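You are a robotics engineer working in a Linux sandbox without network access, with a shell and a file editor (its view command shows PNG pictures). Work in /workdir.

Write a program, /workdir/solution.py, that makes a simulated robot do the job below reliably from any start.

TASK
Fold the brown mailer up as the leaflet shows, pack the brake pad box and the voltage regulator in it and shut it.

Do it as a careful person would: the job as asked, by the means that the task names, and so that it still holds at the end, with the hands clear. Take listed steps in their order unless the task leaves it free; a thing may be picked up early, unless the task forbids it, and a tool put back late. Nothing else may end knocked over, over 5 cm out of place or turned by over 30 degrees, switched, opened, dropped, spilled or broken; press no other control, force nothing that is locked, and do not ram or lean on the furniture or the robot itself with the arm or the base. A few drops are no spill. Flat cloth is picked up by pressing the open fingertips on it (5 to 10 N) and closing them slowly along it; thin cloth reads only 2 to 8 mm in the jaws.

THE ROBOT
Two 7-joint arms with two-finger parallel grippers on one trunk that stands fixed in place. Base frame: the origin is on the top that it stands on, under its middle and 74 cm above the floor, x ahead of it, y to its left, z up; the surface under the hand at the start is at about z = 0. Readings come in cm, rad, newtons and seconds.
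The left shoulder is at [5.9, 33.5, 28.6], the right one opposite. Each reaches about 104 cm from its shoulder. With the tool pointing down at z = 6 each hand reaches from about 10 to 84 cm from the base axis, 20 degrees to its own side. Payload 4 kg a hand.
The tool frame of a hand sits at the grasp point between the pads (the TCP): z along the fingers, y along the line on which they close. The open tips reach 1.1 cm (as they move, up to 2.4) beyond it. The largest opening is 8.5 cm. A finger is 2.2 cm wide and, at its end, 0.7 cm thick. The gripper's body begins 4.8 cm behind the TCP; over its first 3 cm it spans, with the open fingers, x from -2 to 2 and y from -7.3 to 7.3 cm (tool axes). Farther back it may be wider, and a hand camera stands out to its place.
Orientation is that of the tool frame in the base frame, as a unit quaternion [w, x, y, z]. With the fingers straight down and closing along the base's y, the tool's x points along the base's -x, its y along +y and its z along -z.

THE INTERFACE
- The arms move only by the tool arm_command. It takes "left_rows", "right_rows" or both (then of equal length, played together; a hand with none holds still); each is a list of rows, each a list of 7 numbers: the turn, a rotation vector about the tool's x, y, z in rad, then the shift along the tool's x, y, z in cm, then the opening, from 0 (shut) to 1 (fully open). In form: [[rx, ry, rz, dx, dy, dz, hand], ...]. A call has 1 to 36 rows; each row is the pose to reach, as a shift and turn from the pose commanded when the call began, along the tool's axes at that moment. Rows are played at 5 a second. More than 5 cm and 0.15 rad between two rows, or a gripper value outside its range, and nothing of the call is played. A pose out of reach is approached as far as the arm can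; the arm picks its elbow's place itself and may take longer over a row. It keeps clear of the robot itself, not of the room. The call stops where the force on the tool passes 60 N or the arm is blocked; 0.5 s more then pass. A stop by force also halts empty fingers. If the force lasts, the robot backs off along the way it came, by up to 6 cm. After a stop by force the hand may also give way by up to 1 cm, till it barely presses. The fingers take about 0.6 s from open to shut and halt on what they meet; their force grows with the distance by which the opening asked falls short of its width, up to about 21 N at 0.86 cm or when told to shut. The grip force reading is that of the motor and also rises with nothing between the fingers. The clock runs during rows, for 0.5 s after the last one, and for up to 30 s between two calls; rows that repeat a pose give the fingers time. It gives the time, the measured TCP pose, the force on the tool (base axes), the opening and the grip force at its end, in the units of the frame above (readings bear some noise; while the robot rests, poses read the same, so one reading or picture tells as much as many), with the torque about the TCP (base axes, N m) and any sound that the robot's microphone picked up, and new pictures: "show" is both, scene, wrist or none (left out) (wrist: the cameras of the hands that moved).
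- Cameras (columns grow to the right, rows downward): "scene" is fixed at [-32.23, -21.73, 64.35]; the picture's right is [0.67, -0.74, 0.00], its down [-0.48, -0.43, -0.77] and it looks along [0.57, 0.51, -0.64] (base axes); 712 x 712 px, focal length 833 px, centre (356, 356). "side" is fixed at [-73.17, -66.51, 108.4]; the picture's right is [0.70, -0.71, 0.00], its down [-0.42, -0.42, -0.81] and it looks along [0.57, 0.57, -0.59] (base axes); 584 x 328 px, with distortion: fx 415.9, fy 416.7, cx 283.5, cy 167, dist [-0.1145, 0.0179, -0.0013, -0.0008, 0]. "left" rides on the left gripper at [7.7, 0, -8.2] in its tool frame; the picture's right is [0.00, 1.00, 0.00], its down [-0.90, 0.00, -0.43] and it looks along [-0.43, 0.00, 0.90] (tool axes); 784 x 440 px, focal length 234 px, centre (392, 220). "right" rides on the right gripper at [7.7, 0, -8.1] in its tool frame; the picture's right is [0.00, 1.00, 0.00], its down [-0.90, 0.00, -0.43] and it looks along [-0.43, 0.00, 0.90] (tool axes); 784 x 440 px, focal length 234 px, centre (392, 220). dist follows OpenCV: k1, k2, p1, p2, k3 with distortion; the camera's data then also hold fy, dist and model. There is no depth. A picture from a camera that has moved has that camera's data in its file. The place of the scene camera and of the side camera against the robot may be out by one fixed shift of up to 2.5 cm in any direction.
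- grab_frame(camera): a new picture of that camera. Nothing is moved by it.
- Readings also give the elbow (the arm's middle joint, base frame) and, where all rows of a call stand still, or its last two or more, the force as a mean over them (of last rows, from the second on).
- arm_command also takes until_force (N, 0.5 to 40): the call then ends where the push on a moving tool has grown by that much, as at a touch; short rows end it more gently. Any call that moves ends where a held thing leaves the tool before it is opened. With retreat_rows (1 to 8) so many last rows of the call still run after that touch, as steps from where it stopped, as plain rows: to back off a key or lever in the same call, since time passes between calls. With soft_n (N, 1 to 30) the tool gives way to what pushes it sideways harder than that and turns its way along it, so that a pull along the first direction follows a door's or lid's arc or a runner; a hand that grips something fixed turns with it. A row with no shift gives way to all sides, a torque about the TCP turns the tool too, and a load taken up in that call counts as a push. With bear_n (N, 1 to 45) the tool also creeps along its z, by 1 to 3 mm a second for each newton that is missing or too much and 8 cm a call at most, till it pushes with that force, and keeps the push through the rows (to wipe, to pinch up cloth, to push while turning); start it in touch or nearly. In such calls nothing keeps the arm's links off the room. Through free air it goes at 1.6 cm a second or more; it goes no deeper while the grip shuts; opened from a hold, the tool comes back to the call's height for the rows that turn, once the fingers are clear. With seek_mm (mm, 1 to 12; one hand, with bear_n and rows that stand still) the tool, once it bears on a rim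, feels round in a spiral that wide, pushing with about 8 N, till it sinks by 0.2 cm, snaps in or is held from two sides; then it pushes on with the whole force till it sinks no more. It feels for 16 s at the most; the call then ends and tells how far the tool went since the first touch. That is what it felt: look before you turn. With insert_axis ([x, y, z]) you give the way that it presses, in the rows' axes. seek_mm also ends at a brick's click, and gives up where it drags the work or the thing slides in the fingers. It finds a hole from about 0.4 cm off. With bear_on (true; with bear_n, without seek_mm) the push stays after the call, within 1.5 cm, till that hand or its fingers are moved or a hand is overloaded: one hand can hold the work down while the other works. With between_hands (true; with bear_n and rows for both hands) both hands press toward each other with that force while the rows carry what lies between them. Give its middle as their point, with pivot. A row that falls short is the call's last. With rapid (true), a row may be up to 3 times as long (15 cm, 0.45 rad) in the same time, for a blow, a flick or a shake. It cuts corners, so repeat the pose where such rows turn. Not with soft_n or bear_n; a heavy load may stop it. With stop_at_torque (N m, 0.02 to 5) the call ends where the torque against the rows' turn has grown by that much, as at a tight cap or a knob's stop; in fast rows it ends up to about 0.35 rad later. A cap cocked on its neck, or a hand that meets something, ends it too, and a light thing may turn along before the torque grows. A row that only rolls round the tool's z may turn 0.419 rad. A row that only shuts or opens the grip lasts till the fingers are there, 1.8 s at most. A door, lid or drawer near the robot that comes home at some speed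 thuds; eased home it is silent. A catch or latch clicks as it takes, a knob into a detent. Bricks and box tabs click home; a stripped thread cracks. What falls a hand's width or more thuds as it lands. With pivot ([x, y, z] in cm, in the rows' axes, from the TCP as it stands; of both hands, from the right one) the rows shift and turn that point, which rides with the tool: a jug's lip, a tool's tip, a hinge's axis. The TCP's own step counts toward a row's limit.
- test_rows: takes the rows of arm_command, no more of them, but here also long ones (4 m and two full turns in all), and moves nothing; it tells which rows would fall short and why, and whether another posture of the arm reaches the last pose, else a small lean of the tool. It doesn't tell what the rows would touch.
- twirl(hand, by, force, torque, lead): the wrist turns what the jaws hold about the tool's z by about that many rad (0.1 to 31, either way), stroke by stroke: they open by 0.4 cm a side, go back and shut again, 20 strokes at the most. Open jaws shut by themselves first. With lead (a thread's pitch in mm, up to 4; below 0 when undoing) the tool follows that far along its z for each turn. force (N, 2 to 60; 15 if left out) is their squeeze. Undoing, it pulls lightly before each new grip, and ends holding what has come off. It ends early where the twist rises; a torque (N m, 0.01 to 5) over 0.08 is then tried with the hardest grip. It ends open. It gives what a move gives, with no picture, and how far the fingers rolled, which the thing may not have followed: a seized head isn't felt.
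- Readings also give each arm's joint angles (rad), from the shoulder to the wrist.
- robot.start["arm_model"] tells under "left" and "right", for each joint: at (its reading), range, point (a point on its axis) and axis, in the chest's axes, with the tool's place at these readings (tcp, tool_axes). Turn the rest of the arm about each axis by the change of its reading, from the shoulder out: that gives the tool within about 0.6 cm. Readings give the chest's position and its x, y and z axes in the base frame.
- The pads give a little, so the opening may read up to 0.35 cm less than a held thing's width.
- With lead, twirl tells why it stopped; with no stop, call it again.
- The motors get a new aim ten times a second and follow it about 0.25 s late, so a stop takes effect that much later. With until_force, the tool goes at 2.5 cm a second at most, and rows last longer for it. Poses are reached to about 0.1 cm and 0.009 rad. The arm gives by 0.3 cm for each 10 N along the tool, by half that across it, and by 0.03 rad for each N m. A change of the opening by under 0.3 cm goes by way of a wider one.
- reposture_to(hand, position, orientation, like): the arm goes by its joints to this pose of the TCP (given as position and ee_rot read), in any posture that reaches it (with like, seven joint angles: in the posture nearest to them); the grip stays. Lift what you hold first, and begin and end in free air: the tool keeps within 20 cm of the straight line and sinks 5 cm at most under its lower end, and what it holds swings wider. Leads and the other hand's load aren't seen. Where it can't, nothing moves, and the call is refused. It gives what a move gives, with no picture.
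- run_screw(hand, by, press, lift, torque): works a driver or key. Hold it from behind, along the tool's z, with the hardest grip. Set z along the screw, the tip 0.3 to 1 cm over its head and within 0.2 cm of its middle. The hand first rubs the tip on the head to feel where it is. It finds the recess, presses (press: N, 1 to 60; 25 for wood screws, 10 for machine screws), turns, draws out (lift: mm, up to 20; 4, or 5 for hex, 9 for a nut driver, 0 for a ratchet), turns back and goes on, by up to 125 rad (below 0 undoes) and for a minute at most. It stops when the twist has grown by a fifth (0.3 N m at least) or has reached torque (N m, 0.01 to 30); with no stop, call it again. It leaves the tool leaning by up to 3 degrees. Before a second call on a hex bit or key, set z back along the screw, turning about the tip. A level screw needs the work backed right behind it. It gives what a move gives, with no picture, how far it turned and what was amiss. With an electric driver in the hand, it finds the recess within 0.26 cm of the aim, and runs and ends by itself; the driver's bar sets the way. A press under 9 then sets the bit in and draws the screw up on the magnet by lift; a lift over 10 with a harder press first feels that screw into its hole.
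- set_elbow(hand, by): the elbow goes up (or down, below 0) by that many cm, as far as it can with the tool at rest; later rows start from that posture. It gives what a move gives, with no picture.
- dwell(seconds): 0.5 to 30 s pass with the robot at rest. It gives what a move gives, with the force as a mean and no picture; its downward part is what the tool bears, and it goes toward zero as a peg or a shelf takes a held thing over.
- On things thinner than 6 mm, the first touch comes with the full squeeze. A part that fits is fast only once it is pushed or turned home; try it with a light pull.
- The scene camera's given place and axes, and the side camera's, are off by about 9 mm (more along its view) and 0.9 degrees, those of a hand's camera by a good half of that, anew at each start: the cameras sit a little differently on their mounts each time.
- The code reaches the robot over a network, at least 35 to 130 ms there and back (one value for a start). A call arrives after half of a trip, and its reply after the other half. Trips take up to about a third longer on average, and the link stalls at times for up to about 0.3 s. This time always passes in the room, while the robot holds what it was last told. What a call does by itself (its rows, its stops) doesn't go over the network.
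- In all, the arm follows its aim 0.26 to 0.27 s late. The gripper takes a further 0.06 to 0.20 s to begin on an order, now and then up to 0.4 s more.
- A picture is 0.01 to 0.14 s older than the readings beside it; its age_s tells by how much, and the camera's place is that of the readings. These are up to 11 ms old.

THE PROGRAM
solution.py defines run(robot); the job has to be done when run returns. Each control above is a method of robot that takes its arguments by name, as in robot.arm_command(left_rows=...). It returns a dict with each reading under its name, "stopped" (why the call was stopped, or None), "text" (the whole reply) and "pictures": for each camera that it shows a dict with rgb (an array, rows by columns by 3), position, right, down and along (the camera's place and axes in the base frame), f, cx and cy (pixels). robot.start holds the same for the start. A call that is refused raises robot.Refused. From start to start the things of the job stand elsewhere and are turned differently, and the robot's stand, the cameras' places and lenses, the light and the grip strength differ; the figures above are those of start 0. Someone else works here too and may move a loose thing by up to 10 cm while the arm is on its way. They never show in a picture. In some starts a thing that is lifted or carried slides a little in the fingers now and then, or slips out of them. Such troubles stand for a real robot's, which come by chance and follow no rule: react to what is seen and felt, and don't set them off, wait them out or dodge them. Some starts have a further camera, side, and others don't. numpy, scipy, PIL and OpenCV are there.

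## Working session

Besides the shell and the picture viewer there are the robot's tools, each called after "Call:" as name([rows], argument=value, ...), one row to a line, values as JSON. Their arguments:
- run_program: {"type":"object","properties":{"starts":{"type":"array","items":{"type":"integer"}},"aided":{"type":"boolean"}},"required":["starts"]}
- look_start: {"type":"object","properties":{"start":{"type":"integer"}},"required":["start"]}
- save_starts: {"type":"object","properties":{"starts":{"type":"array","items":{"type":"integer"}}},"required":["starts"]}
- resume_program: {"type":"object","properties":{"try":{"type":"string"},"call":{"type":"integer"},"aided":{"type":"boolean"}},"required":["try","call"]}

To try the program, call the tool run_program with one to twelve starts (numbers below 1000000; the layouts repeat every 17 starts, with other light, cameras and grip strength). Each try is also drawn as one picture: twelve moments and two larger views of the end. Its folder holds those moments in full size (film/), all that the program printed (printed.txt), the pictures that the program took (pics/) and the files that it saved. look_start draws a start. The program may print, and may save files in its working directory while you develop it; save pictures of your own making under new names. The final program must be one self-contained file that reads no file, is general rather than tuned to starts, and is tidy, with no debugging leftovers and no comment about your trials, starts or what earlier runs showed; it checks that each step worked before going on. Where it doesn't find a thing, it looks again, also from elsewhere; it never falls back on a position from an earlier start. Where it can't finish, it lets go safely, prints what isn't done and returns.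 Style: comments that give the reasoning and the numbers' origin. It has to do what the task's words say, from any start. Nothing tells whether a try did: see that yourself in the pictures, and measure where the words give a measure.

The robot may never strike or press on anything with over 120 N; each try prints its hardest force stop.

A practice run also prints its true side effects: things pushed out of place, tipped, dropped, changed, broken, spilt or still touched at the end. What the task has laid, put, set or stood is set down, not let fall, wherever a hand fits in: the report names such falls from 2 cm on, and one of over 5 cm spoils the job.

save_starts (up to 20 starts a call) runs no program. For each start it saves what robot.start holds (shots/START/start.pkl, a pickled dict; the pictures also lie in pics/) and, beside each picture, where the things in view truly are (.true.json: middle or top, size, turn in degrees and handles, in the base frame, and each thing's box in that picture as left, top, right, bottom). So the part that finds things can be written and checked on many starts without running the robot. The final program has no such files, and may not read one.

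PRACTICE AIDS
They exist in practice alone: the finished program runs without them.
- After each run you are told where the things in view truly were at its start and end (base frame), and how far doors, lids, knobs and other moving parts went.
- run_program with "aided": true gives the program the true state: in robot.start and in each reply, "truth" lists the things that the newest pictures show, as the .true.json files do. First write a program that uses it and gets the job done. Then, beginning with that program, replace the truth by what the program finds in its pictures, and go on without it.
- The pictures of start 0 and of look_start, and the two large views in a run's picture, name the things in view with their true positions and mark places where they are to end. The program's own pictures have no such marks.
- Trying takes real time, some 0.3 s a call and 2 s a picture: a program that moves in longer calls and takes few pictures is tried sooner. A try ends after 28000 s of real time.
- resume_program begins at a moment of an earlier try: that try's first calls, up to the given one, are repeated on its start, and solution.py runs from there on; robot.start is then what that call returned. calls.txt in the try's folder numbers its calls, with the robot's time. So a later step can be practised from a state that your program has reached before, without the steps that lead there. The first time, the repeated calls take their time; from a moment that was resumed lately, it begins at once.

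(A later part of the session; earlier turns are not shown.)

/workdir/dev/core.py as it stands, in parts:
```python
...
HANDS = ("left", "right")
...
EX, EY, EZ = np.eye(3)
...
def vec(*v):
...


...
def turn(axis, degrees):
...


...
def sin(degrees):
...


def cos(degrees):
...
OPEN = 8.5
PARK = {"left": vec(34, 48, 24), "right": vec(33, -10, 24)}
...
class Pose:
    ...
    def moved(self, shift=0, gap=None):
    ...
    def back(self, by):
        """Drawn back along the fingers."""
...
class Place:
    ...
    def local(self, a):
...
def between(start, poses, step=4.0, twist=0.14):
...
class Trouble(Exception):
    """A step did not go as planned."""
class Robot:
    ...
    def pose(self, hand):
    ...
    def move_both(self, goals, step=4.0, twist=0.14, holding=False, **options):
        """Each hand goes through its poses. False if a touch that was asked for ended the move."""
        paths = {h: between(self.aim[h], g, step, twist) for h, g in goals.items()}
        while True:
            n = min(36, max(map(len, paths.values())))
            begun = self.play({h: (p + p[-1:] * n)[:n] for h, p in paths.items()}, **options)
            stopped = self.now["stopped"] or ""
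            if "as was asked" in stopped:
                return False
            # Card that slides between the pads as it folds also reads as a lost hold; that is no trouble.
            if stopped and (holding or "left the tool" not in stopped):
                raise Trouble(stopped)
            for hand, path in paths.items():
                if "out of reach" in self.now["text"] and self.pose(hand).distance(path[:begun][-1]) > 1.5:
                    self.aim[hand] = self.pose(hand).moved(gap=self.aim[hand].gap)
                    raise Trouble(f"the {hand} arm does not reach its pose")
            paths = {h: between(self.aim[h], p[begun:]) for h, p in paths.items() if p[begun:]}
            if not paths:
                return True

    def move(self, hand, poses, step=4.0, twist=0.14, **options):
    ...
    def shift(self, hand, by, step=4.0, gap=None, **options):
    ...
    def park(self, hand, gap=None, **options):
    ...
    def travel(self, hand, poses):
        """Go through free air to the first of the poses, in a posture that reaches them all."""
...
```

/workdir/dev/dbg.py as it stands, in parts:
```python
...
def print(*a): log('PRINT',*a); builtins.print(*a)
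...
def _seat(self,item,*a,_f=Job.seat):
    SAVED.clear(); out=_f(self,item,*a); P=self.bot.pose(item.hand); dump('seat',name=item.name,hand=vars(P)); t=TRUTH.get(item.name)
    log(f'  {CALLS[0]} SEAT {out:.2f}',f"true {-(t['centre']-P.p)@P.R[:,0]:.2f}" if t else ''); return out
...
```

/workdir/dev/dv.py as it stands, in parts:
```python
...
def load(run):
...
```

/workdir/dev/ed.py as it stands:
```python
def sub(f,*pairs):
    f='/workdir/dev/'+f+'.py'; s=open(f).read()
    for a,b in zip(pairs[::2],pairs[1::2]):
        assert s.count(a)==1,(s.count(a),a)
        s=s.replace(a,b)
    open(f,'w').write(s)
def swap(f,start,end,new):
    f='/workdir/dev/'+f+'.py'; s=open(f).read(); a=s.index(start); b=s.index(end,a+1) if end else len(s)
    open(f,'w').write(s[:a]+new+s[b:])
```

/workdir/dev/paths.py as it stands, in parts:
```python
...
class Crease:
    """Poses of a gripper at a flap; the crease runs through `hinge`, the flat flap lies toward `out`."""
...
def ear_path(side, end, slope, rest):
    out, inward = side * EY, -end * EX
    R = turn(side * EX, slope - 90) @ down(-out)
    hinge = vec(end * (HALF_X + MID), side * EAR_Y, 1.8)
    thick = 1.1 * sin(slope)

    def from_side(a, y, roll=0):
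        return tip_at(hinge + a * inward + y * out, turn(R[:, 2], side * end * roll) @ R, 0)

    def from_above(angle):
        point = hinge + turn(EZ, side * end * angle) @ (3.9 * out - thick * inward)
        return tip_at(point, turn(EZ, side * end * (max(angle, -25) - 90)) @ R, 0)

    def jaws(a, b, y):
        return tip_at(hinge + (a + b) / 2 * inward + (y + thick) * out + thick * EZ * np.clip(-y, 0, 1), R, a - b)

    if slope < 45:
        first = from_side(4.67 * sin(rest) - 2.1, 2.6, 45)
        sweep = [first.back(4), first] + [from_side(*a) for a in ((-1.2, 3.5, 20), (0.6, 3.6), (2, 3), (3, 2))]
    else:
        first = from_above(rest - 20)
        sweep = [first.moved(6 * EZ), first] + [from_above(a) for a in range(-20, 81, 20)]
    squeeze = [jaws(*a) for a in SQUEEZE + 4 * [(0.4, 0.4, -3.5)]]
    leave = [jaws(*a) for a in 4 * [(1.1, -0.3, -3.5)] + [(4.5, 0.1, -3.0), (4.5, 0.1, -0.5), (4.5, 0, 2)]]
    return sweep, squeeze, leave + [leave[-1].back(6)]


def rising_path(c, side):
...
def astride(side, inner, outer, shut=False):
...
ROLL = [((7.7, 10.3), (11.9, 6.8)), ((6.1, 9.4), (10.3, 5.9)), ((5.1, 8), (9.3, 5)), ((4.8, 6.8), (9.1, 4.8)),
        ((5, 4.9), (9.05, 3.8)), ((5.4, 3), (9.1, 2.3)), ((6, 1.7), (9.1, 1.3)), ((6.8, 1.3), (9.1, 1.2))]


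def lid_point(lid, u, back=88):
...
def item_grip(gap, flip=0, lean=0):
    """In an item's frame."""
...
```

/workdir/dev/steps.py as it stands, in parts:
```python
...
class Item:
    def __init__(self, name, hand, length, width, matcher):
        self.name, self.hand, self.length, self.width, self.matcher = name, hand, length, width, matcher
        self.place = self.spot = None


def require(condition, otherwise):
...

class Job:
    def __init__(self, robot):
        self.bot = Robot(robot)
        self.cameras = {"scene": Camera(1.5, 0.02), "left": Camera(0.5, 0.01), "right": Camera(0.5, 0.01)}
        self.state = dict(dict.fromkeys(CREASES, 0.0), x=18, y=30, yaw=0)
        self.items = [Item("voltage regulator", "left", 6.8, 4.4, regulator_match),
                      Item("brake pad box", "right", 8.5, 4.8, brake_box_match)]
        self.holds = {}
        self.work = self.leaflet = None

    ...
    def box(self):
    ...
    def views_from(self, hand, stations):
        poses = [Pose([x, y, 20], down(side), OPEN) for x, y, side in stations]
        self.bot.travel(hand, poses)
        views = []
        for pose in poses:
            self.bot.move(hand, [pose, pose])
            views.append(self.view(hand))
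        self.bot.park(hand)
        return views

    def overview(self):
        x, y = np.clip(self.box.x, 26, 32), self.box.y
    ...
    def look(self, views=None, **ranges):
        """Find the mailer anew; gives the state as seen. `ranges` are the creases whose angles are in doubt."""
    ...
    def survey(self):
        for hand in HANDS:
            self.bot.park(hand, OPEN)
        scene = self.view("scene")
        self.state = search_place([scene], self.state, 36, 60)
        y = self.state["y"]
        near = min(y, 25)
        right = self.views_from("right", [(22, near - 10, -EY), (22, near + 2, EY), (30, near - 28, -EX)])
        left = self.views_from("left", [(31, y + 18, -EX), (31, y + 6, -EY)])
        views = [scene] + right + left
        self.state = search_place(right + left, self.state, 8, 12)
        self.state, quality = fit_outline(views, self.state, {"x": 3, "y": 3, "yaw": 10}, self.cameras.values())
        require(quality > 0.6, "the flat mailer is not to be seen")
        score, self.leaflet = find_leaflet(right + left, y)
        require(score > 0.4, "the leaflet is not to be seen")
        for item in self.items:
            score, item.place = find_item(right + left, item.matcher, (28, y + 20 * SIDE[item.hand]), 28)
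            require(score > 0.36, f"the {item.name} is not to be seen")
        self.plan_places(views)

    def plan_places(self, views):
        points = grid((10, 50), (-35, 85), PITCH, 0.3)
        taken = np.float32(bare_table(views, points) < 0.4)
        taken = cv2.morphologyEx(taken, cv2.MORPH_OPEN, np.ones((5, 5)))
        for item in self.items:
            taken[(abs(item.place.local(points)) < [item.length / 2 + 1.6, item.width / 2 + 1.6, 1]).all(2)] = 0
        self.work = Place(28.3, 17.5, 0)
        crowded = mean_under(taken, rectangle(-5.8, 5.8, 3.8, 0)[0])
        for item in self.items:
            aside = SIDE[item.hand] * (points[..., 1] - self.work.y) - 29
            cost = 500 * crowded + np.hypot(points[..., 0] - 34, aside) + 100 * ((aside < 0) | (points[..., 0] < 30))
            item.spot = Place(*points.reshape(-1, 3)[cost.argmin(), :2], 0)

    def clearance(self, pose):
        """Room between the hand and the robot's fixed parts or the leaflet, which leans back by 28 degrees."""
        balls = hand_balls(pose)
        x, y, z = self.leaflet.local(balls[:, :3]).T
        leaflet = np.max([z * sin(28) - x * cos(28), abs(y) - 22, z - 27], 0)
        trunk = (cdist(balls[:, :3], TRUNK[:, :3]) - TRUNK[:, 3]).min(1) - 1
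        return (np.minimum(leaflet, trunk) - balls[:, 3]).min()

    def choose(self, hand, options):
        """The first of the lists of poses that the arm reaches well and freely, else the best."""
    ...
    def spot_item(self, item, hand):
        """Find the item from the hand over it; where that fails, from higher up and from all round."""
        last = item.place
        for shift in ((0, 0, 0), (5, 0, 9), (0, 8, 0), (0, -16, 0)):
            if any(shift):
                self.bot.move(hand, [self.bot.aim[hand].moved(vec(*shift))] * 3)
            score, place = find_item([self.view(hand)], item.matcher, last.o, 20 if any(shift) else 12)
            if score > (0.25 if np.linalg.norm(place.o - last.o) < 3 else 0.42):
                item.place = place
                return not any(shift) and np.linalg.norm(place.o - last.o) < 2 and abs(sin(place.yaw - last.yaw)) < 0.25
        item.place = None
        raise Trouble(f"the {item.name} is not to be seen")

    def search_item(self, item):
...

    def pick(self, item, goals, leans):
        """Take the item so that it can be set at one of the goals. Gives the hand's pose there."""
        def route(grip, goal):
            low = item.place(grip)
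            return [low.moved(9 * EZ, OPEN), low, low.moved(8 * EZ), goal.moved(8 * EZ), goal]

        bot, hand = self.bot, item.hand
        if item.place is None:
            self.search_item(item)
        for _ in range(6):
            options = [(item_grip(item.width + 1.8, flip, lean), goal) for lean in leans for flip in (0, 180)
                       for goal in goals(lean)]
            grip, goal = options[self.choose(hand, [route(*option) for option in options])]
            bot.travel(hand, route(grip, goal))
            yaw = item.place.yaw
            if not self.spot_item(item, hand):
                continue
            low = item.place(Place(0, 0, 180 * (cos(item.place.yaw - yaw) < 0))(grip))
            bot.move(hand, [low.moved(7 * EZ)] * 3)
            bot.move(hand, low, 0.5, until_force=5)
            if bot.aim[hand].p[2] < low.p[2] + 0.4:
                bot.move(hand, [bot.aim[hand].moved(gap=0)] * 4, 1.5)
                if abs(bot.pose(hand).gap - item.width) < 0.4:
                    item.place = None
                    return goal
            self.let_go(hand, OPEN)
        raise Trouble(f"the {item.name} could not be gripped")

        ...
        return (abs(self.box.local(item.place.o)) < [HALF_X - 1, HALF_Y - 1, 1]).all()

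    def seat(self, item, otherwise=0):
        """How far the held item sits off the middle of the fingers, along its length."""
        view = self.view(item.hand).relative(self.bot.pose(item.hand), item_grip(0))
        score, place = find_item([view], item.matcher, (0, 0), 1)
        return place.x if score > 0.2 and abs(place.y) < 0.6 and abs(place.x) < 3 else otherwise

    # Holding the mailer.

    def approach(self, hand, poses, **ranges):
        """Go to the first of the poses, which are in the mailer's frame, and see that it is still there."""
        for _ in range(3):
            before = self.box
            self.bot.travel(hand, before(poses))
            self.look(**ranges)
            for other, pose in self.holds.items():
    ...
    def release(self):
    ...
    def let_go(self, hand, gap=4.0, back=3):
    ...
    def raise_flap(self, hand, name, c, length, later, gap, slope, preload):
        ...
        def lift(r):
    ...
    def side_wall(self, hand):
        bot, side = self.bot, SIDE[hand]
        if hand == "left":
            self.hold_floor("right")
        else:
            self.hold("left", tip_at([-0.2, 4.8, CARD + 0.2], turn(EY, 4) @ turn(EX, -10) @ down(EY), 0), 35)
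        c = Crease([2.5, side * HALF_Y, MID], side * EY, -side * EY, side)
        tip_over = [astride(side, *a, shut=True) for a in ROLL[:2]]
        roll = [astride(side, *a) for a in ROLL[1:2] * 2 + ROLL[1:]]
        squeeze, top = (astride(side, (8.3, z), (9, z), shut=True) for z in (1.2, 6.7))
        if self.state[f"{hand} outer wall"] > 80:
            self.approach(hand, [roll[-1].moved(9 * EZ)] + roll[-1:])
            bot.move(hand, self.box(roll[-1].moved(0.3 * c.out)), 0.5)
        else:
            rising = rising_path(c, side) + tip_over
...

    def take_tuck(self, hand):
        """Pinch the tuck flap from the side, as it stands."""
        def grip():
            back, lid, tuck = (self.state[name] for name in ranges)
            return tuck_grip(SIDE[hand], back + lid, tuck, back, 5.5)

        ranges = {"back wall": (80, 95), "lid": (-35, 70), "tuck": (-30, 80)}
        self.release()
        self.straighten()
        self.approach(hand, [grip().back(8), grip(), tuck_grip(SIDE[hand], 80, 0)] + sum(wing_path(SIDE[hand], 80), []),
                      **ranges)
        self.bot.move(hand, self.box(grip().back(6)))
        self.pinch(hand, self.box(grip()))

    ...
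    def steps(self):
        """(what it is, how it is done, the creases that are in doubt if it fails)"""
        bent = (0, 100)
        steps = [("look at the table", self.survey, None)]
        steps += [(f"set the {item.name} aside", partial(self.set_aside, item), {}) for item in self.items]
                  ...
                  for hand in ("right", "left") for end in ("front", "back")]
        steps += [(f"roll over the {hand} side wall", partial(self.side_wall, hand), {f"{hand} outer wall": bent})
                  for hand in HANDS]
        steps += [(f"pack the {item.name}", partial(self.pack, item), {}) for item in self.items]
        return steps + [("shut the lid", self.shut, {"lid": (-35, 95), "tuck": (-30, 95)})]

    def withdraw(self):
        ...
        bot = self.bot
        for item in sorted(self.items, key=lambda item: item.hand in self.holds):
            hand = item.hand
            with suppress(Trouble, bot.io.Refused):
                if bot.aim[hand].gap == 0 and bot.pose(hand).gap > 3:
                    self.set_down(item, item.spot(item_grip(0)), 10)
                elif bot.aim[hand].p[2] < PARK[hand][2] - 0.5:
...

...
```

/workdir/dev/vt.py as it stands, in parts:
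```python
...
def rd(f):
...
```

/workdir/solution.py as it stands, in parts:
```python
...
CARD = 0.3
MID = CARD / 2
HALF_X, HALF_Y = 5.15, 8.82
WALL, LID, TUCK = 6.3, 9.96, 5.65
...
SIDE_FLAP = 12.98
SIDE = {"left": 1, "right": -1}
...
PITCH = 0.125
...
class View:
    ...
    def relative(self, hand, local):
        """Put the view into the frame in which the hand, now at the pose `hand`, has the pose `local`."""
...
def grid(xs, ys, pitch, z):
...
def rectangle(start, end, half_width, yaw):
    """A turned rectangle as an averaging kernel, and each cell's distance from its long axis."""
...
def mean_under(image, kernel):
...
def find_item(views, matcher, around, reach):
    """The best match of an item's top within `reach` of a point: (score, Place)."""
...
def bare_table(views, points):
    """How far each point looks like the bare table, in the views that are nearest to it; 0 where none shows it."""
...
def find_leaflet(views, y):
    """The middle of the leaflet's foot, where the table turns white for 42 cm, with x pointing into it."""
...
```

```bash
cd /workdir/dev && ./L 046_start6 39:200 | cut -c1-150 | grep -v "views_from\|travel\|catch_edge"
```

```text
== 046_start6
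STEP 39 fold up the back wall 120.1 184
 45 LOOK q[0.99] 12.8 15.9 4 ERR 0.01 0.16 -0.09
 47 bear:1014 R [26.7 16.8 2.2] w8.50
 48 bear:1016 R [26.7 16.9 1.7] err[0.06 -0.02 -0.4 ] F[-1 -4 11] w8.50 | box 12.9 15.7 4
 49 draw_back:1052 R [25.4 17 1.8] err[0.41 0.11 0.02] F[4 -1 13] w8.50 | box 11.6 15.9 4
 50 lift:268 R [25 16.9 3.1] err[-0.39 -0.11 -0.7 ] w8.50 | box 11.4 15.8 4
 54 LOOK q[0.97] 11.4 15.8 4 ERR -0.02 0.04 0.05
 59 LOOK q[0.98] 11.3 15.9 4 ERR -0.07 0.14 0.01
 61 bear:1014 R [25.2 17 2.2] w8.50
 62 bear:1016 R [25.2 17 1.7] err[0.08 0.06 -0.41] F[-2 -6 22] w8.50
ROOM left approach:1004 0.05
 68 LOOK q[0.95] 11.4 15.8 4 ERR 0.04 0.05 -0.12
 76 lift:1101 L [35.8 17.3 4.1] err[0.46 0.02 0.04] F[8 2 -2] w5.12 | T=18
 77 lift:1105 L [37 17.4 2.8] w5.01 | box 11.4 15.9 4 T=11
 78 raise_flap:1119 L [36.8 17.8 2.4] w5.01
 79 raise_flap:1120 L [34.8 17.6 4.8] err[0.52 0.04 0.14] F[9 2 2] w5.11 | T=37
 80 back_wall:1141 L [32.1 17.4 6 ] err[0.24 -0.02 0.22] F[6 1 2] w5.05 | T=76
 81 back_wall:1143 L [34.5 17.6 5 ] F[4 1 1] w0.27 | T=70
 82 lift:268 R [25.2 16.9 2.4] err[-0.03 -0.11 -1.37] w8.50 | box 11.1 15.8 4
 83 back_wall:1148 R [9.6 17.5 3.9] w8.50 | box 11.2 15.8 4
 84 back_wall:1149 L [34.1 17.5 5 ] F[-0 -1 4] w0.34 | box 10.9 17.3 1
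 87 LOOK q[0.83] 10.9 17.4 0 ERR -0.00 0.01 -0.30
 88 bear:1014 R [9.4 17.4 2.2] w8.50 | box 10.9 17.5 0
 89 bear:1016 R [9.5 17.4 1.6] err[-0.01 0.05 -0.44] F[-0 -6 22] w8.50
 90 back_wall:1154 L [23.4 17.5 20.4] F[-0 0 -7] w0.27 | box 11.0 17.5 0 B=66 L=6 T=-2
 91 back_wall:1156 L [19.5 17.5 20.9] F[1 3 -2] w0.27 | B=69 L=9 T=22
 92 lift:268 R [9.6 17.5 1.6] err[0.08 0.07 -0.84] F[2 -0 8] w8.50
 93 back_wall:1158 R [9.5 17.4 1.7] F[1 0 4] w8.50 | box 10.9 17.5 0
 94 back_wall:1159 L [37.9 17.6 20.8] err[-0.13 0.05 -0.19] F[-1 -0 -4] w0.27 R [26.7 17.5 2.1] F[-1 -1 8] w8.50 | box 27.3 17.6 0 tilt 5 F=5 B=57 L=6
 95 bear:1014 R [26.7 17.5 2.2] F[0 -0 5] w8.50 | box 27.4 17.5 0 tilt 5
 96 bear:1016 R [26.8 17.5 2 ] F[-1 -3 19] w8.50 | box 27.4 17.6 -0 tilt 4
 99 LOOK q[0.67, 0.68] 27.5 17.5 -0 B=62 ERR 0.10 -0.06 -0.12
 100 back_wall:1165 L [26.1 17.5 20.5] F[3 -4 -2] w0.31 | box 27.5 17.6 0 F=1 B=108 T=-18
 101 lift:268 R [26.6 17.4 2.7] err[-0.21 -0.13 -1.35] w8.50 | box 27.2 17.7 -0
 102 back_wall:1169 R [30.7 -6.7 10.7] w0.02 | box 27.0 17.6 -0
 106 back_wall:1172 L [20.5 17.6 17.4] err[0.01 0.08 0.21] F[1 -1 3] w0.30 | box 27.4 17.7 -0 B=128 T=-29
 107 back_wall:1173 R [31.3 15.6 7.2] w0.02 | box 27.4 17.7 0 L=4
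 108 back_wall:1175 L [20.7 17.6 17.6] err[-0.08 0.06 0.18] F[-1 2 2] w0.30 R [30.5 15.6 6.8] F[2 -0 2] w0.02 | box 27.3 17.7 0 L=0 T=-26
 109 back_wall:1175 L [20.3 17.6 17.1] err[-0.15 0.01 0.17] F[-4 -0 4] w0.30 R [29.7 15.6 6 ] err[0.52 0.03 0.59] F[6 -2 8] w0.02 | box 27.3 17.7 -0 B
 110 back_wall:1175 L [20.6 17.6 17.1] err[-0.38 0.04 0.27] F[-8 3 10] w0.30 R [29.2 15.6 5.4] err[0.72 0.02 1.29] F[7 -6 21] w0.02 | B=147 L=-24 T=-2
 111 back_wall:1175 L [21.4 17.6 16.9] err[-0.37 0.03 0.4 ] F[-10 7 17] w0.30 R [28.8 15.6 4.6] err[0.54 0.04 1.66] F[4 -8 29] w0.02 | B=155 L=-41 T=-
 112 back_wall:1175 L [21.6 17.6 16.6] err[-0.3 0.03 0.24] F[-5 3 7] w0.30 R [28.6 15.6 4.3] err[0.42 0.05 1.66] F[3 -6 28] w0.02 | B=160 L=-48 T=-9 l
 113 back_wall:1176 L [22.8 17.6 19 ] err[-0.08 -0 0.24] F[-1 0 2] w0.30 R [31.5 15.5 7.4] w0.02 | box 27.1 17.6 -0 B=131 L=-17 lBe=-32 rBe=-32
 114 back_wall:1178 R [31.8 -6.5 12 ] w0.02 | box 27.2 17.7 -0
 115 back_wall:1179 L [38.6 17.5 20.6] w0.30 | box 27.6 17.6 -0 B=86 L=-20 T=8
 116 let_go:1040 L [39.4 17.5 23.5] w3.48 | box 27.6 17.7 -0 T=5
STEP 118 fold up the front wall 270.9 437
 124 LOOK q[0.92] 27.6 17.6 -0 ERR -0.01 -0.08 -0.26
 126 bear:1014 L [30 25.1 1.8] w8.48 | B=82
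 127 bear:1016 L [30 25.2 1.3] err[0.03 0.06 -0.42] F[-3 1 36] w8.50
 132 LOOK q[0.91] 27.6 17.7 -0 ERR -0.04 -0.03 -0.25
 141 lift:1101 R [15.4 15.2 3.9] err[-0.67 -0.15 -0.16] F[-9 -3 -2] w0.02 | box 27.8 17.6 0 F=14
 142 lift:1105 R [14.3 15.4 2.7] w0.02 | box 27.8 17.6 1 F=7
 143 raise_flap:1119 R [14.3 15.6 2.5] w0.02
 144 raise_flap:1120 R [16 15.6 4.6] err[-0.7 0.05 -0.09] F[-10 -0 0] w0.02 | F=28
 145 front_wall:1197 R [22.6 15.6 7.1] F[-3 0 1] w0.02 | F=109
 146 front_wall:1199 R [25.5 15.6 3.8] err[-0.38 0.09 1.84] F[-11 -10 37] w0.02 | box 27.8 17.6 0 F=162 lFe=-79 rFe=-79
 147 front_wall:1200 R [19.2 15.5 7.2] w0.02 | F=88 lFe=-40 rFe=-40
 148 front_wall:1201 R [19.1 15.5 15.2] w0.02
 151 LOOK q[0.94] 27.9 17.6 0 F=91 ERR 0.07 0.04 -0.00
STEP 152 fold in the right front ear 343.8 551
 157 LOOK q[0.88] 27.8 17.6 0 ERR 0.02 0.02 -0.06
 159 double_over:1209 R [26.2 6.9 4.2] w0.02 | rFe=82
 160 double_over:1210 R [22.9 11 5.2] w0.80 | F=90 rFe=172
 161 double_over:1212 R [24.9 4.6 8.7] w4.52 | box 27.8 17.5 1 rFe=82
 162 double_over:1212 R [24.9 4.3 9.8] w4.52
STEP 163 fold in the right back ear 389.6 624
 169 LOOK q[0.86] 27.8 17.5 0 ERR 0.04 -0.01 -0.10
 171 double_over:1209 R [30.2 4.8 3 ] w0.00 | rBe=68
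 172 double_over:1210 R [32.9 9.8 3.6] err[0.17 -0.11 0.07] F[3 -4 -0] w0.80 | box 27.8 17.6 0 B=87 L=-31 rBe=172
 173 double_over:1212 R [30.9 0.4 5.3] w4.51 | box 27.7 17.2 -1 F=87 B=83 rBe=82
 174 double_over:1212 R [31 -0.6 6 ] w4.51
 175 park:285 R [33.1 -10.1 23.9] w4.51 | L=-22
STEP 175 fold in the left front ear 431.9 698
 176 lift:268 L [30 25.2 1.9] err[0 0.02 -1.39] w8.48 | box 27.6 17.3 -1
 183 LOOK q[0.89] 27.6 17.5 -1 ERR 0.01 0.15 -0.04
 185 bear:1014 R [29 9.9 1.9] w8.50
 186 bear:1016 R [29 10 1.3] err[0 0.1 -0.4] F[-4 -7 26] w8.50
 192 LOOK q[0.87] 27.7 17.4 -1 ERR 0.08 -0.01 -0.12
 194 double_over:1209 L [25.5 29.9 3.1] w0.00 | box 27.6 17.4 -0 F=90 lFe=68
 195 double_over:1210 L [22.8 25.2 3.6] F[-2 3 -0] w0.74 | box 27.7 17.4 -1 lFe=172
 196 double_over:1212 L [24.8 34.3 5.2] w4.51 | box 27.6 18.8 -0 lFe=82
 197 double_over:1212 L [24.9 35.5 6 ] w4.51
STEP 198 fold in the left back ear 498.4 790
 199 lift:268 R [29 10 1.4] err[0.02 -0.01 -1.93] w8.50 STOP in row 2 (right hand): the held thing left the tool; the commanded pose is now the | box 
 200 park:285 R [33 -10.1 23.8] w8.50 | box 27.6 18.3 0
```

```bash
cd /workdir/dev && cp steps.py steps_v2.py && python3 - <<'E'
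import sys; sys.path.insert(0,'/workdir/dev')
from ed import *
sub('core','''            if stopped and (holding or "left the tool" not in stopped):
                raise Trouble(stopped)
''','''            if stopped and (holding or "left the tool" not in stopped):
                raise Trouble(stopped)
''','''            paths = {h: between(self.aim[h], p[begun:]) for h, p in paths.items() if p[begun:]}''',
'''            done = begun - bool(stopped)
            paths = {h: between(self.aim[h], p[done:]) for h, p in paths.items() if p[done:]}''')
sub('paths','[(4.5, 0.1, -3.0), (4.5, 0.1, -0.5), (4.5, 0, 2)]]','[(2.6, 0.1, -2.8), (3, 0.1, -0.5), (3, 0, 2)]]',
'''((6.8, 1.3), (9.1, 1.2))]
''','''((6.8, 1.3), (9.1, 1.2))]
ROLL_AGAIN = [((9.8, 10.4), (15.2, 4)), ((7.2, 10), (12, 4.4)), ((5.1, 8.5), (9.3, 5))] + ROLL[3:]
''')
sub('steps','''    def __init__(self, name, hand, length, width, matcher):
        self.name, self.hand, self.length, self.width, self.matcher = name, hand, length, width, matcher
''','''    def __init__(self, name, width, matcher):
        self.name, self.width, self.matcher = name, width, matcher
''','''[Item("voltage regulator", "left", 6.8, 4.4, regulator_match),
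                      Item("brake pad box", "right", 8.5, 4.8, brake_box_match)]
        self.holds = {}
''','''[Item("brake pad box", 4.8, brake_box_match), Item("voltage regulator", 4.4, regulator_match)]
        self.holds = {}
        self.loads = {}
        self.clicks_before = {}
''','(28, y + 20 * SIDE[item.hand]), 28)','(28, y), 45)')
swap('steps','    def plan_places','    def clearance','''    def plan_places(self, views):
        points = grid((10, 62), (-35, 85), PITCH, 0.3)
        taken = np.float32(bare_table(views, points) < 0.4)
        taken = cv2.morphologyEx(taken, cv2.MORPH_OPEN, np.ones((5, 5)))
        taken[within(points, self.items[0].place, (-6, 6), 4)] = 0
        self.work = Place(28.3, 17.5, 0)
        taken[within(points, self.work, (-14, 8), 25) | within(points, self.work, (-14, 12), 17)] = 1
        taken[within(points, self.leaflet, (-3, 25), 26)] = 1
        away = np.linalg.norm(points - self.work([6, -29, 0]), axis=2)
        for item in self.items:
            cost = 150 * mean_under(taken, rectangle(-5.8, 5.8, 4, 0)[0]) + away + 1000 * ((away > 18) | (points[..., 0] < 30))
            item.spot = Place(*points.reshape(-1, 3)[cost.argmin(), :2], 0)
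            taken[within(points, item.spot, (-5, 5), 4)] = 1

''')
sub('steps','''class Job:''','''def within(points, place, xs, half_width):
    x, y, _ = np.moveaxis(place.local(points), -1, 0)
    return (xs[0] < x) & (x < xs[1]) & (abs(y) < half_width)


class Job:''')
swap('steps','    def pick(','    # Holding the mailer.','''    def pick(self, item, hand, goals, leans):
        """Take the item so that it can be set at one of the goals. Gives the hand's pose there."""
        def route(grip, goal):
            low = item.place(grip)
            return [low.moved(9 * EZ, OPEN), low, low.moved(8 * EZ), goal.moved(8 * EZ), goal]

        bot = self.bot
        for _ in range(6):
            options = [(item_grip(item.width + 1.8, flip, lean), goal) for lean in leans for flip in (0, 180)
                       for goal in goals(lean)]
            grip, goal = options[self.choose(hand, [route(*option) for option in options])]
            bot.travel(hand, route(grip, goal))
            last = item.place
            self.spot_item(item, hand)
            if np.linalg.norm(item.place.o - last.o) > 2 or abs(sin(item.place.yaw - last.yaw)) > 0.25:
                continue
            low = item.place(Place(0, 0, 180 * (cos(item.place.yaw - last.yaw) < 0))(grip))
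            bot.move(hand, [low.moved(7 * EZ)] * 3)
            bot.move(hand, low, 0.5, until_force=5)
            if bot.aim[hand].p[2] < low.p[2] + 0.4:
                bot.move(hand, [bot.aim[hand].moved(gap=0)] * 4, 1.5)
                if abs(bot.pose(hand).gap - item.width) < 0.4:
                    self.loads[hand] = bot.aim[hand]
                    return goal
            self.let_go(hand, OPEN)
        raise Trouble(f"the {item.name} could not be gripped")

    def set_down(self, hand, goal, height):
        bot = self.bot
        up = bot.aim[hand].moved(EZ * max(0, goal.p[2] + height - bot.aim[hand].p[2]))
        bot.move(hand, [up, goal.moved(height * EZ), goal.moved(1.2 * EZ)], 2.5, holding=True)
        require(not bot.move(hand, goal.moved(-0.7 * EZ), 0.2, until_force=4), "the table is not felt under the load")
        self.let_go(hand, bot.pose(hand).gap + 2)
        del self.loads[hand]

    def set_aside(self, item, height=1.6):
        bot = self.bot
        if item.place is None:
            self.search_item(item)
        hand = "left" if item.place.y > 24 else "right"
        if hand == "left":
            bot.shift("right", vec(-3, -25, 2))
        goal = self.pick(item, hand, lambda lean: [item.spot(item_grip(0, flip, lean)) for flip in (0, 180)],
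                         (0, 14, -14, 28, -28, 40))
        self.set_down(hand, goal, height)
        item.place = item.spot
        bot.park("right")

    def pack(self, item, side):
        bot, hand = self.bot, "right"
        self.release()
        grip, tilt = item_grip(0), turn(side * EX, 22)
        inside = Pose(vec(0.3, side * 1.5, CARD + 0.05) + tilt @ (grip.p + side * item.width / 2 * EY), tilt @ grip.R, 0)
        if item.place is None:
            self.search_item(item)
        if self.packed(item):
            return
        if np.linalg.norm(item.place.o - item.spot.o) > 12:
            self.set_aside(item, 9)
        self.pick(item, hand, lambda lean: [self.box(inside)], [0])
        seat = self.seat(item)
        bot.move(hand, [bot.aim[hand].moved(10 * EZ)] + [self.box(inside).moved(9 * EZ)] * 3, 2.5, holding=True)
        self.look()
        goal = self.box(inside.moved((seat * (abs(seat) < 0.8) - self.seat(item, seat)) * EX))
        bot.move(hand, [goal.moved(8 * EZ)] * 3, holding=True)
        bot.move(hand, goal, 0.5, until_force=4, holding=True)
        require(bot.aim[hand].p[2] < goal.p[2] + 2.6, f"the {item.name} does not go in")
        goal = bot.aim[hand]
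        loose = goal.moved(side * 0.4 * goal.R[:, 1], item.width + 1.2)
        bot.move(hand, [goal.moved(gap=item.width - 0.5), loose, loose, loose, loose.back(9)], 1)
        del self.loads[hand]
        item.place = Place(*self.box(vec(0.3, side * 3.6, 0))[:2], self.box.yaw)
        bot.move(hand, [item.place(item_grip(OPEN)).moved(vec(2, 0, 12))] * 3)
        self.spot_item(item, hand)
        bot.park(hand)
        require(self.packed(item), f"the {item.name} is not in the mailer")

    def packed(self, item):
        return within(item.place.o, self.box, (1 - HALF_X, HALF_X - 1), HALF_Y - 1)

    def seat(self, item, otherwise=0):
        """How far the held item sits off the middle of the fingers, along its length."""
        view = self.view("right").relative(self.bot.pose("right"), item_grip(0))
        score, place = find_item([view], item.matcher, (0, 0), 1)
        return place.x if score > 0.2 and abs(place.y) < 0.6 and abs(place.x) < 3 else otherwise

''')
sub('steps','''                item.place = place
                return not any(shift) and np.linalg.norm(place.o - last.o) < 2 and abs(sin(place.yaw - last.yaw)) < 0.25
''','''                item.place = place
                return
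''')
swap('steps','''        c = Crease([2.5, side * HALF_Y''','    def take_tuck','''        clicks = self.clicks_before.setdefault(hand, bot.clicks)
        creases = [f"{hand} {part}" for part in ("outer wall", "wall top", "inner wall")]
        if self.state[creases[1]] + self.state[creases[2]] > 50:
            roll = [astride(side, *a) for a in ROLL_AGAIN]
            self.approach(hand, [roll[0].moved(5 * EZ)] + roll)
        else:
            c = Crease([2.5, side * HALF_Y, MID], side * EY, -side * EY, side)
            rising = rising_path(c, side) + [astride(side, *a, shut=True) for a in ROLL[:2]]
            roll = [astride(side, *a) for a in ROLL[1:2] * 2 + ROLL[1:]]
            self.raise_flap(hand, creases[0], c, SIDE_FLAP, rising + roll, 0, 90, 8.5)
            bot.move(hand, self.box(rising), 0.8, 0.1)
        bot.move(hand, self.box(roll), 0.4)
        squeeze, top = (self.box(astride(side, (8.3, z), (9, z), shut=True)) for z in (1.2, WALL + CARD))
        for gap in (1.5, 1.1, 0.7, 0.35, 0):
            bot.move(hand, [squeeze.moved(gap=gap)] * 4, 0.3)
            layers = bot.pose(hand).gap / CARD
            if gap < 0.5 and layers < 4:
                break
        loose = squeeze.moved(gap=min(OPEN, layers * CARD + 0.9))
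        bot.move(hand, [loose, loose, loose, loose.moved(7 * EZ)], 1)
        require(layers > 2, f"the {hand} side wall did not roll over")
        self.state.update(zip(creases, (52, 45, 60)))
        require(layers < 4, f"the {hand} side wall has jammed")
        bot.move(hand, [top.moved(1.6 * EZ)] * 3, 0.5)
        bot.move(hand, top.moved(-0.7 * EZ), 0.15, until_force=16)
        bot.lift(hand, 2)
        bot.park(hand)
        require(bot.clicks > clicks, f"the {hand} side wall's tab did not click home")
        self.state.update({**dict.fromkeys(creases, 90), "front wall": 85, "back wall": 84})

''')
sub('steps','''{f"{hand} outer wall": bent})
                  for hand in HANDS]''','''
                   {f"{hand} {part}": bent for part in ("outer wall", "wall top", "inner wall")}) for hand in HANDS]''',
'partial(self.pack, item), {}) for item in self.items]','partial(self.pack, item, side), {}) for item, side in zip(self.items, (1, -1))]')
swap('steps','''        for item in sorted(self.items''','''            with suppress(Trouble, bot.io.Refused):
                bot.park(hand)''','''        for hand in sorted(HANDS, key=lambda hand: hand in self.holds):
            with suppress(Trouble, bot.io.Refused):
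                gap = bot.pose(hand).gap
                if hand in self.loads and bot.aim[hand].gap == 0 and gap > 1:
                    self.set_down(hand, self.loads[hand], 10)
                elif bot.aim[hand].p[2] < PARK[hand][2] - 0.5:
                    self.let_go(hand, min(OPEN, gap + 1.5) if gap > 0.12 else 0, 7)
''')
sub('steps','''                bot.park(hand)
        self.holds = {}

    def attempt''','''                bot.park(hand)
        self.holds, self.loads = {}, {}

    def attempt''')
sub('dbg',"P=self.bot.pose(item.hand)","P=self.bot.pose('right')")
E
cat > t6.py <<'E'
exec(open('/workdir/dev/vt.py').read())
import types
for f in sorted(sum([glob.glob(f'/workdir/runs/{r}*/survey*.pkl') for r in sys.argv[1:]],[])):
    d,V=rd(f); s=int(f.split('start')[1].split('/')[0]); t0=time.time()
    J=Job(types.SimpleNamespace(start=pickle.load(open(f'/workdir/shots/{s%17}/start.pkl','rb'))))
    J.state.update({k:d['truth'][k] for k in('x','y','yaw')}); y=J.state['y']; J.leaflet=find_leaflet(V[1:],y)[1]; o=[]
    for i in J.items:
        sc,i.place=find_item(V[1:],i.matcher,(28,y),45); o+=[round(sc,2),i.place.local(d['things'][i.name]['centre'])[:2].round(1)]
    J.plan_places(V); print(s,*o,J.leaflet.o.round(1),J.work.o,[i.spot.o[:2] for i in J.items],round(time.time()-t0))
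E
python3 t6.py 045 046
```

```text
Traceback (most recent call last):
  File "/workdir/dev/t6.py", line 9, in <module>
    J.plan_places(V); print(s,*o,J.leaflet.o.round(1),J.work.o,[i.spot.o[:2] for i in J.items],round(time.time()-t0))
    ~~~~~~~~~~~~~^^^
  File "steps.py", line 102, in plan_places
  File "core.py", line 84, in __call__
  File "core.py", line 85, in __call__
ValueError: matmul: Input operand 0 does not have enough dimensions (has 0, gufunc core with signature (n?,k),(k,m?)->(n?,m?) requires 1)
```

```bash
cd /workdir/dev && sed -i 's/self.work(\[6, -29, 0\])/self.work(vec(6, -29, 0))/' steps.py && python3 t6.py 045 046 && ./B
```

```text
4 0.86 [0.2 0.4] 0.68 [ 1.4 -1.1] [41.8 14.5  0. ] [28.3 17.5  0. ] [array([ 34.25, -11.5 ]), array([ 34.25, -19.5 ])] 28
7 0.81 [-0.   0.1] 0.95 [0.9 0.2] [40.5 19.8  0. ] [28.3 17.5  0. ] [array([ 34.25, -11.5 ]), array([ 34.25, -19.5 ])] 30
9 0.81 [ 0.1 -0.2] 0.93 [0.4 0.5] [41.2 15.4  0. ] [28.3 17.5  0. ] [array([ 33.625, -11.625]), array([ 34.25 , -19.625])] 30
0 0.84 [-0.8 -0. ] 0.77 [0.1 1. ] [39.9 19.8  0. ] [28.3 17.5  0. ] [array([ 34.25, -11.5 ]), array([ 34.25, -19.5 ])] 29
1 0.79 [ 0.7 -0.3] 0.83 [0.5 0. ] [42. 20.  0.] [28.3 17.5  0. ] [array([ 34.25, -11.5 ]), array([ 34.25, -19.5 ])] 28
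11 0.77 [0.7 0.5] 0.75 [ 0.6 -0.8] [41.7 19.4  0. ] [28.3 17.5  0. ] [array([ 34.25, -11.5 ]), array([ 34.25, -19.5 ])] 29
5 0.9 [0.5 0.9] 0.79 [0.4 0.3] [40.6 19.2  0. ] [28.3 17.5  0. ] [array([ 34.25, -11.5 ]), array([ 34.25, -19.5 ])] 26
6 0.84 [ 0.5 -0.4] 0.67 [0.  1.3] [41.3 13.7  0. ] [28.3 17.5  0. ] [array([ 33.625, -11.5  ]), array([ 34.25, -19.5 ])] 29
8 0.86 [-0.6  0.5] 0.75 [-0.7  1.3] [41.6 19.3  0. ] [28.3 17.5  0. ] [array([ 34.25, -11.5 ]), array([ 34.25, -19.5 ])] 27
```

```bash
cd /workdir/dev && cat > x2.py <<'E'
def _att2(self,name,*a,_f=Job.attempt):
    return False if self.work and self.box.y>45 else _f(self,name,*a)
Job.attempt=_att2
TRIES=3
E
./B x2.py
```

```text
(no output)
```

Call:
run_program(starts=[2,3,10,12,13,14,15,16,17,18,25,28], aided=true)

```text
start 2: the program ran to its end; ended at 45 s after 19 calls; force stops 0; side effects: none; picture: runs/050_start2/film.png
truly, at the start (base frame, cm): brown mailer middle [16.2, 53.8, 0.2], turned -85.0 degrees; brake pad box middle [30.5, 28.6, 0.9], turned 98.0 degrees; brown mailer inside top [16.6, 53.8, 0.3], turned -85.0 degrees; voltage regulator middle [29.0, 73.3, 0.9], turned 155.0 degrees; blue plug middle [23.2, 4.9, 0.7], turned -90.0 degrees; blue plug middle [23.2, 10.1, 0.7], turned -90.0 degrees; wiring chart middle [42.4, -22.0, 13.3], turned -90.0 degrees; red plug middle [23.2, 13.4, 0.7], turned -90.0 degrees; brown mailer left inner wall middle [14.6, 72.6, 0.2], turned to -0.0 degrees (shut 90.0, open 0.0); brown mailer left wall top middle [14.9, 69.2, 0.2], turned to -0.0 degrees (shut 90.0, open 0.0); red plug middle [23.2, 18.6, 0.7], turned -90.0 degrees; brown mailer left front ear middle [7.2, 63.8, 0.2], turned to -0.0 degrees (shut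 90.0, open 0.0); brown mailer left outer wall middle [15.2, 65.7, 0.2], turned to -0.0 degrees (shut 90.0, open 0.0); blue lead middle [11.5, 7.5, 0.3]; brown mailer left back ear middle [23.4, 65.2, 0.2], turned to 0.0 degrees (shut 90.0, open 0.0); red lead middle [11.4, 16.0, 0.3]
truly, at the end (base frame, cm): brown mailer middle [16.2, 53.8, 0.2], turned -85.0 degrees; brake pad box middle [30.5, 28.6, 0.9], turned 98.0 degrees; brown mailer inside top [16.6, 53.8, 0.3], turned -85.0 degrees; voltage regulator middle [29.0, 73.3, 0.9], turned 155.0 degrees; wiring chart middle [42.4, -22.0, 13.3], turned -90.0 degrees; brown mailer right lid wing middle [33.4, 45.2, 0.2], turned to 0.0 degrees (shut 90.0, open 0.0); mailer leaflet middle [53.0, 42.9, 13.3], turned -91.0 degrees; brown mailer lid middle [32.6, 55.2, 0.2], turned to -0.0 degrees (shut 90.0, open 0.0); brown mailer tuck flap middle [40.3, 55.8, 0.2], turned to -0.0 degrees (shut 90.0, open 0.0); brown mailer right back ear middle [25.2, 43.7, 0.2], turned to 0.0 degrees (shut 90.0, open 0.0); brown mailer back wall middle [24.5, 54.5, 0.2], turned to -0.0 degrees (shut 90.0, open 0.0); blue plug middle [23.2, 4.9, 0.7], turned -90.0 degrees; brown mailer left lid wing middle [31.7, 65.1, 0.2], turned to 0.0 degrees (shut 90.0, open 0.0); brown mailer right outer wall middle [17.2, 41.8, 0.2], turned to -0.0 degrees (shut 90.0, open 0.0); brown mailer right wall top middle [17.5, 38.3, 0.2], turned to -0.0 degrees (shut 90.0, open 0.0); brown mailer left back ear middle [23.4, 65.2, 0.2], turned to 0.0 degrees (shut 90.0, open 0.0)
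truly, parts that move: brown mailer left inner wall turns from 90 (shut) to 0 (open) degrees: -0 at the start, -0 to -0 on the way, -0 at the end; brown mailer left wall top turns from 90 (shut) to 0 (open) degrees: -0 at the start, -0 to -0 on the way, -0 at the end; brown mailer left front ear turns from 90 (shut) to 0 (open) degrees: -0 at the start, -0 to -0 on the way, -0 at the end; brown mailer left outer wall turns from 90 (shut) to 0 (open) degrees: -0 at the start, -0 to -0 on the way, -0 at the end; brown mailer left back ear turns from 90 (shut) to 0 (open) degrees: 0 at the start, 0 to 0 on the way, 0 at the end; brown mailer right lid wing turns from 90 (shut) to 0 (open) degrees: 0 at the start, 0 to 0 on the way, 0 at the end; brown mailer lid turns from 90 (shut) to 0 (open) degrees: -0 at the start, -0 to -0 on the way, -0 at the end; brown mailer right back ear turns from 90 (shut) to 0 (open) degrees: 0 at the start, 0 to 0 on the way, 0 at the end
Not done: set the brake pad box aside; set the voltage regulator aside; fold up the back wall; fold up the front wall; fold in the right front ear; fold in the right back ear; fold in the left front ear; fold in the left back ear; roll over the left side wall; roll over the right side wall; pack the brake pad box; pack the voltage regulator; shut the lid

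start 3: the program ran to its end; ended at 1027 s after 426 calls; force stops 0; side effects: none; picture: runs/050_start3/film.png
truly, at the start (base frame, cm): brown mailer middle [14.1, 16.5, 0.2], turned -109.0 degrees; brake pad box middle [20.5, -4.3, 0.9], turned 72.0 degrees; brown mailer inside top [14.5, 16.4, 0.3], turned -109.0 degrees; voltage regulator middle [40.7, 39.0, 0.9], turned 47.0 degrees; mailer leaflet middle [53.5, 8.3, 13.3], turned -87.0 degrees; brown mailer tuck flap middle [37.0, 8.7, 0.2], turned to -0.0 degrees (shut 90.0, open 0.0); brown mailer lid middle [29.7, 11.2, 0.2], turned to -0.0 degrees (shut 90.0, open 0.0); brown mailer left lid wing middle [32.9, 20.7, 0.2], turned to 0.0 degrees (shut 90.0, open 0.0); brown mailer right lid wing middle [26.4, 1.8, 0.2], turned to 0.0 degrees (shut 90.0, open 0.0); brown mailer back wall middle [22.0, 13.8, 0.2], turned to -0.0 degrees (shut 90.0, open 0.0); brown mailer left back ear middle [25.3, 24.1, 0.2], turned to 0.0 degrees (shut 90.0, open 0.0); brown mailer right back ear middle [18.3, 3.7, 0.2], turned to 0.0 degrees (shut 90.0, open 0.0); red plug middle [23.2, -11.4, 0.7], turned -90.0 degrees; red plug middle [23.2, -16.6, 0.7], turned -90.0 degrees; brown mailer left outer wall middle [18.0, 27.9, 0.2], turned to -0.0 degrees (shut 90.0, open 0.0); brown mailer left wall top middle [19.1, 31.2, 0.2], turned to -0.0 degrees (shut 90.0, open 0.0)
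truly, at the end (base frame, cm): brown mailer middle [28.1, 17.6, 0.2], turned -91.0 degrees; brake pad box middle [33.4, -24.2, 0.9], turned -180.0 degrees; brown mailer inside top [28.5, 17.6, 0.3], turned -91.0 degrees; voltage regulator middle [35.0, -19.5, 0.9], turned 0.0 degrees; brown mailer right lid wing middle [35.8, 7.4, 10.9], turned to -0.1 degrees (shut 90.0, open 0.0); brown mailer left lid wing middle [36.2, 27.4, 10.9], turned to -0.2 degrees (shut 90.0, open 0.0); red plug middle [23.2, -11.4, 0.7], turned -90.0 degrees; red plug middle [23.2, -16.6, 0.7], turned -90.0 degrees; brown mailer right wall top middle [27.9, 9.0, 6.5], turned to 89.1 degrees (shut 90.0, open 0.0); blue plug middle [23.2, -19.9, 0.7], turned -90.0 degrees; brown mailer right back ear middle [31.1, 9.0, 3.4], turned to 89.7 degrees (shut 90.0, open 0.0); brown mailer right outer wall middle [27.9, 8.7, 3.3], turned to 89.5 degrees (shut 90.0, open 0.0); brown mailer left wall top middle [28.2, 26.1, 6.4], turned to 91.6 degrees (shut 90.0, open 0.0); brown mailer right inner wall middle [27.9, 9.4, 3.4], turned to 90.3 degrees (shut 90.0, open 0.0); brown mailer tuck flap middle [39.2, 17.4, 18.0], turned to 3.9 degrees (shut 90.0, open 0.0); blue plug middle [23.2, -25.1, 0.7], turned -90.0 degrees
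truly, parts that move: brown mailer tuck flap turns from 90 (shut) to 0 (open) degrees: -0 at the start, -29 to 75.4 on the way, 3.9 at the end; brown mailer lid turns from 90 (shut) to 0 (open) degrees: -0 at the start, -45.7 to 8.6 on the way, -20.7 at the end; brown mailer left lid wing turns from 90 (shut) to 0 (open) degrees: 0 at the start, -0.2 to 0.2 on the way, -0.2 at the end; brown mailer right lid wing turns from 90 (shut) to 0 (open) degrees: 0 at the start, -0.1 to 0.2 on the way, -0.1 at the end; brown mailer back wall turns from 90 (shut) to 0 (open) degrees: -0 at the start, -0.1 to 159.2 on the way, 84.7 at the end; brown mailer left back ear turns from 90 (shut) to 0 (open) degrees: 0 at the start, -61.4 to 172 on the way, 89.7 at the end; brown mailer right back ear turns from 90 (shut) to 0 (open) degrees: 0 at the start, -61.4 to 172 on the way, 89.7 at the end; brown mailer left outer wall turns from 90 (shut) to 0 (open) degrees: -0 at the start, -0 to 90.7 on the way, 89.6 at the end
Trying to pack the brake pad box: the brake pad box could not be gripped
Trying to pack the brake pad box: the brake pad box could not be gripped
Trying to pack the brake pad box: the brake pad box could not be gripped
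Not done: pack the brake pad box; pack the voltage regulator; shut the lid

start 10: the program ran to its end; ended at 1009 s after 425 calls; force stops 0; side effects: none; picture: runs/050_start10/film.png
truly, at the start (base frame, cm): brown mailer middle [11.7, 16.3, 0.2], turned -73.0 degrees; brake pad box middle [29.8, -2.8, 0.9], turned 85.0 degrees; brown mailer inside top [12.1, 16.4, 0.3], turned -73.0 degrees; voltage regulator middle [25.0, 42.4, 0.9], turned 49.0 degrees; mailer leaflet middle [49.5, 18.0, 13.3], turned -82.0 degrees; brown mailer right lid wing middle [30.4, 11.6, 0.2], turned to 0.0 degrees (shut 90.0, open 0.0); brown mailer right back ear middle [22.7, 8.5, 0.2], turned to 0.0 degrees (shut 90.0, open 0.0); brown mailer tuck flap middle [34.9, 23.5, 0.2], turned to -0.0 degrees (shut 90.0, open 0.0); brown mailer lid middle [27.4, 21.2, 0.2], turned to -0.0 degrees (shut 90.0, open 0.0); red plug middle [23.2, -11.4, 0.7], turned -90.0 degrees; brown mailer right inner wall middle [17.3, -1.7, 0.2], turned to -0.0 degrees (shut 90.0, open 0.0); brown mailer right wall top middle [16.3, 1.5, 0.2], turned to -0.0 degrees (shut 90.0, open 0.0); brown mailer right outer wall middle [15.3, 4.9, 0.2], turned to -0.0 degrees (shut 90.0, open 0.0); brown mailer back wall middle [19.7, 18.8, 0.2], turned to -0.0 degrees (shut 90.0, open 0.0); red plug middle [23.2, -16.6, 0.7], turned -90.0 degrees; blue plug middle [23.2, -19.9, 0.7], turned -90.0 degrees
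truly, at the end (base frame, cm): brown mailer middle [27.9, 18.0, 0.2], turned -91.0 degrees; brake pad box middle [35.8, -24.2, 0.9], turned -180.0 degrees; brown mailer inside top [28.3, 18.0, 0.3], turned -91.0 degrees; voltage regulator middle [35.1, -19.6, 0.9], turned 0.0 degrees; brown mailer right lid wing middle [35.6, 7.9, 10.9], turned to 0.1 degrees (shut 90.0, open 0.0); brown mailer left lid wing middle [35.9, 27.9, 10.9], turned to -0.2 degrees (shut 90.0, open 0.0); red plug middle [23.2, -11.4, 0.7], turned -90.0 degrees; red plug middle [23.2, -16.6, 0.7], turned -90.0 degrees; brown mailer right wall top middle [27.8, 9.4, 6.5], turned to 89.7 degrees (shut 90.0, open 0.0); blue plug middle [23.2, -19.9, 0.7], turned -90.0 degrees; brown mailer left wall top middle [28.0, 26.5, 6.4], turned to 94.2 degrees (shut 90.0, open 0.0); brown mailer right back ear middle [30.9, 9.4, 3.3], turned to 89.4 degrees (shut 90.0, open 0.0); brown mailer right outer wall middle [27.8, 9.1, 3.3], turned to 89.5 degrees (shut 90.0, open 0.0); brown mailer right inner wall middle [27.8, 9.8, 3.4], turned to 89.7 degrees (shut 90.0, open 0.0); brown mailer tuck flap middle [39.0, 17.8, 18.0], turned to 3.9 degrees (shut 90.0, open 0.0); blue plug middle [23.2, -25.1, 0.7], turned -90.0 degrees
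truly, parts that move: brown mailer right lid wing turns from 90 (shut) to 0 (open) degrees: 0 at the start, 0 to 0.2 on the way, 0.1 at the end; brown mailer right back ear turns from 90 (shut) to 0 (open) degrees: 0 at the start, -66.4 to 172 on the way, 89.4 at the end; brown mailer tuck flap turns from 90 (shut) to 0 (open) degrees: -0 at the start, -29 to 76.1 on the way, 3.9 at the end; brown mailer lid turns from 90 (shut) to 0 (open) degrees: -0 at the start, -48.3 to 8.8 on the way, -21.6 at the end; brown mailer right inner wall turns from 90 (shut) to 0 (open) degrees: -0 at the start, -0 to 109 on the way, 89.7 at the end; brown mailer right wall top turns from 90 (shut) to 0 (open) degrees: -0 at the start, -0 to 95.9 on the way, 89.7 at the end; brown mailer right outer wall turns from 90 (shut) to 0 (open) degrees: -0 at the start, -0 to 90.7 on the way, 89.5 at the end; brown mailer back wall turns from 90 (shut) to 0 (open) degrees: -0 at the start, -0.1 to 160.6 on the way, 85.4 at the end
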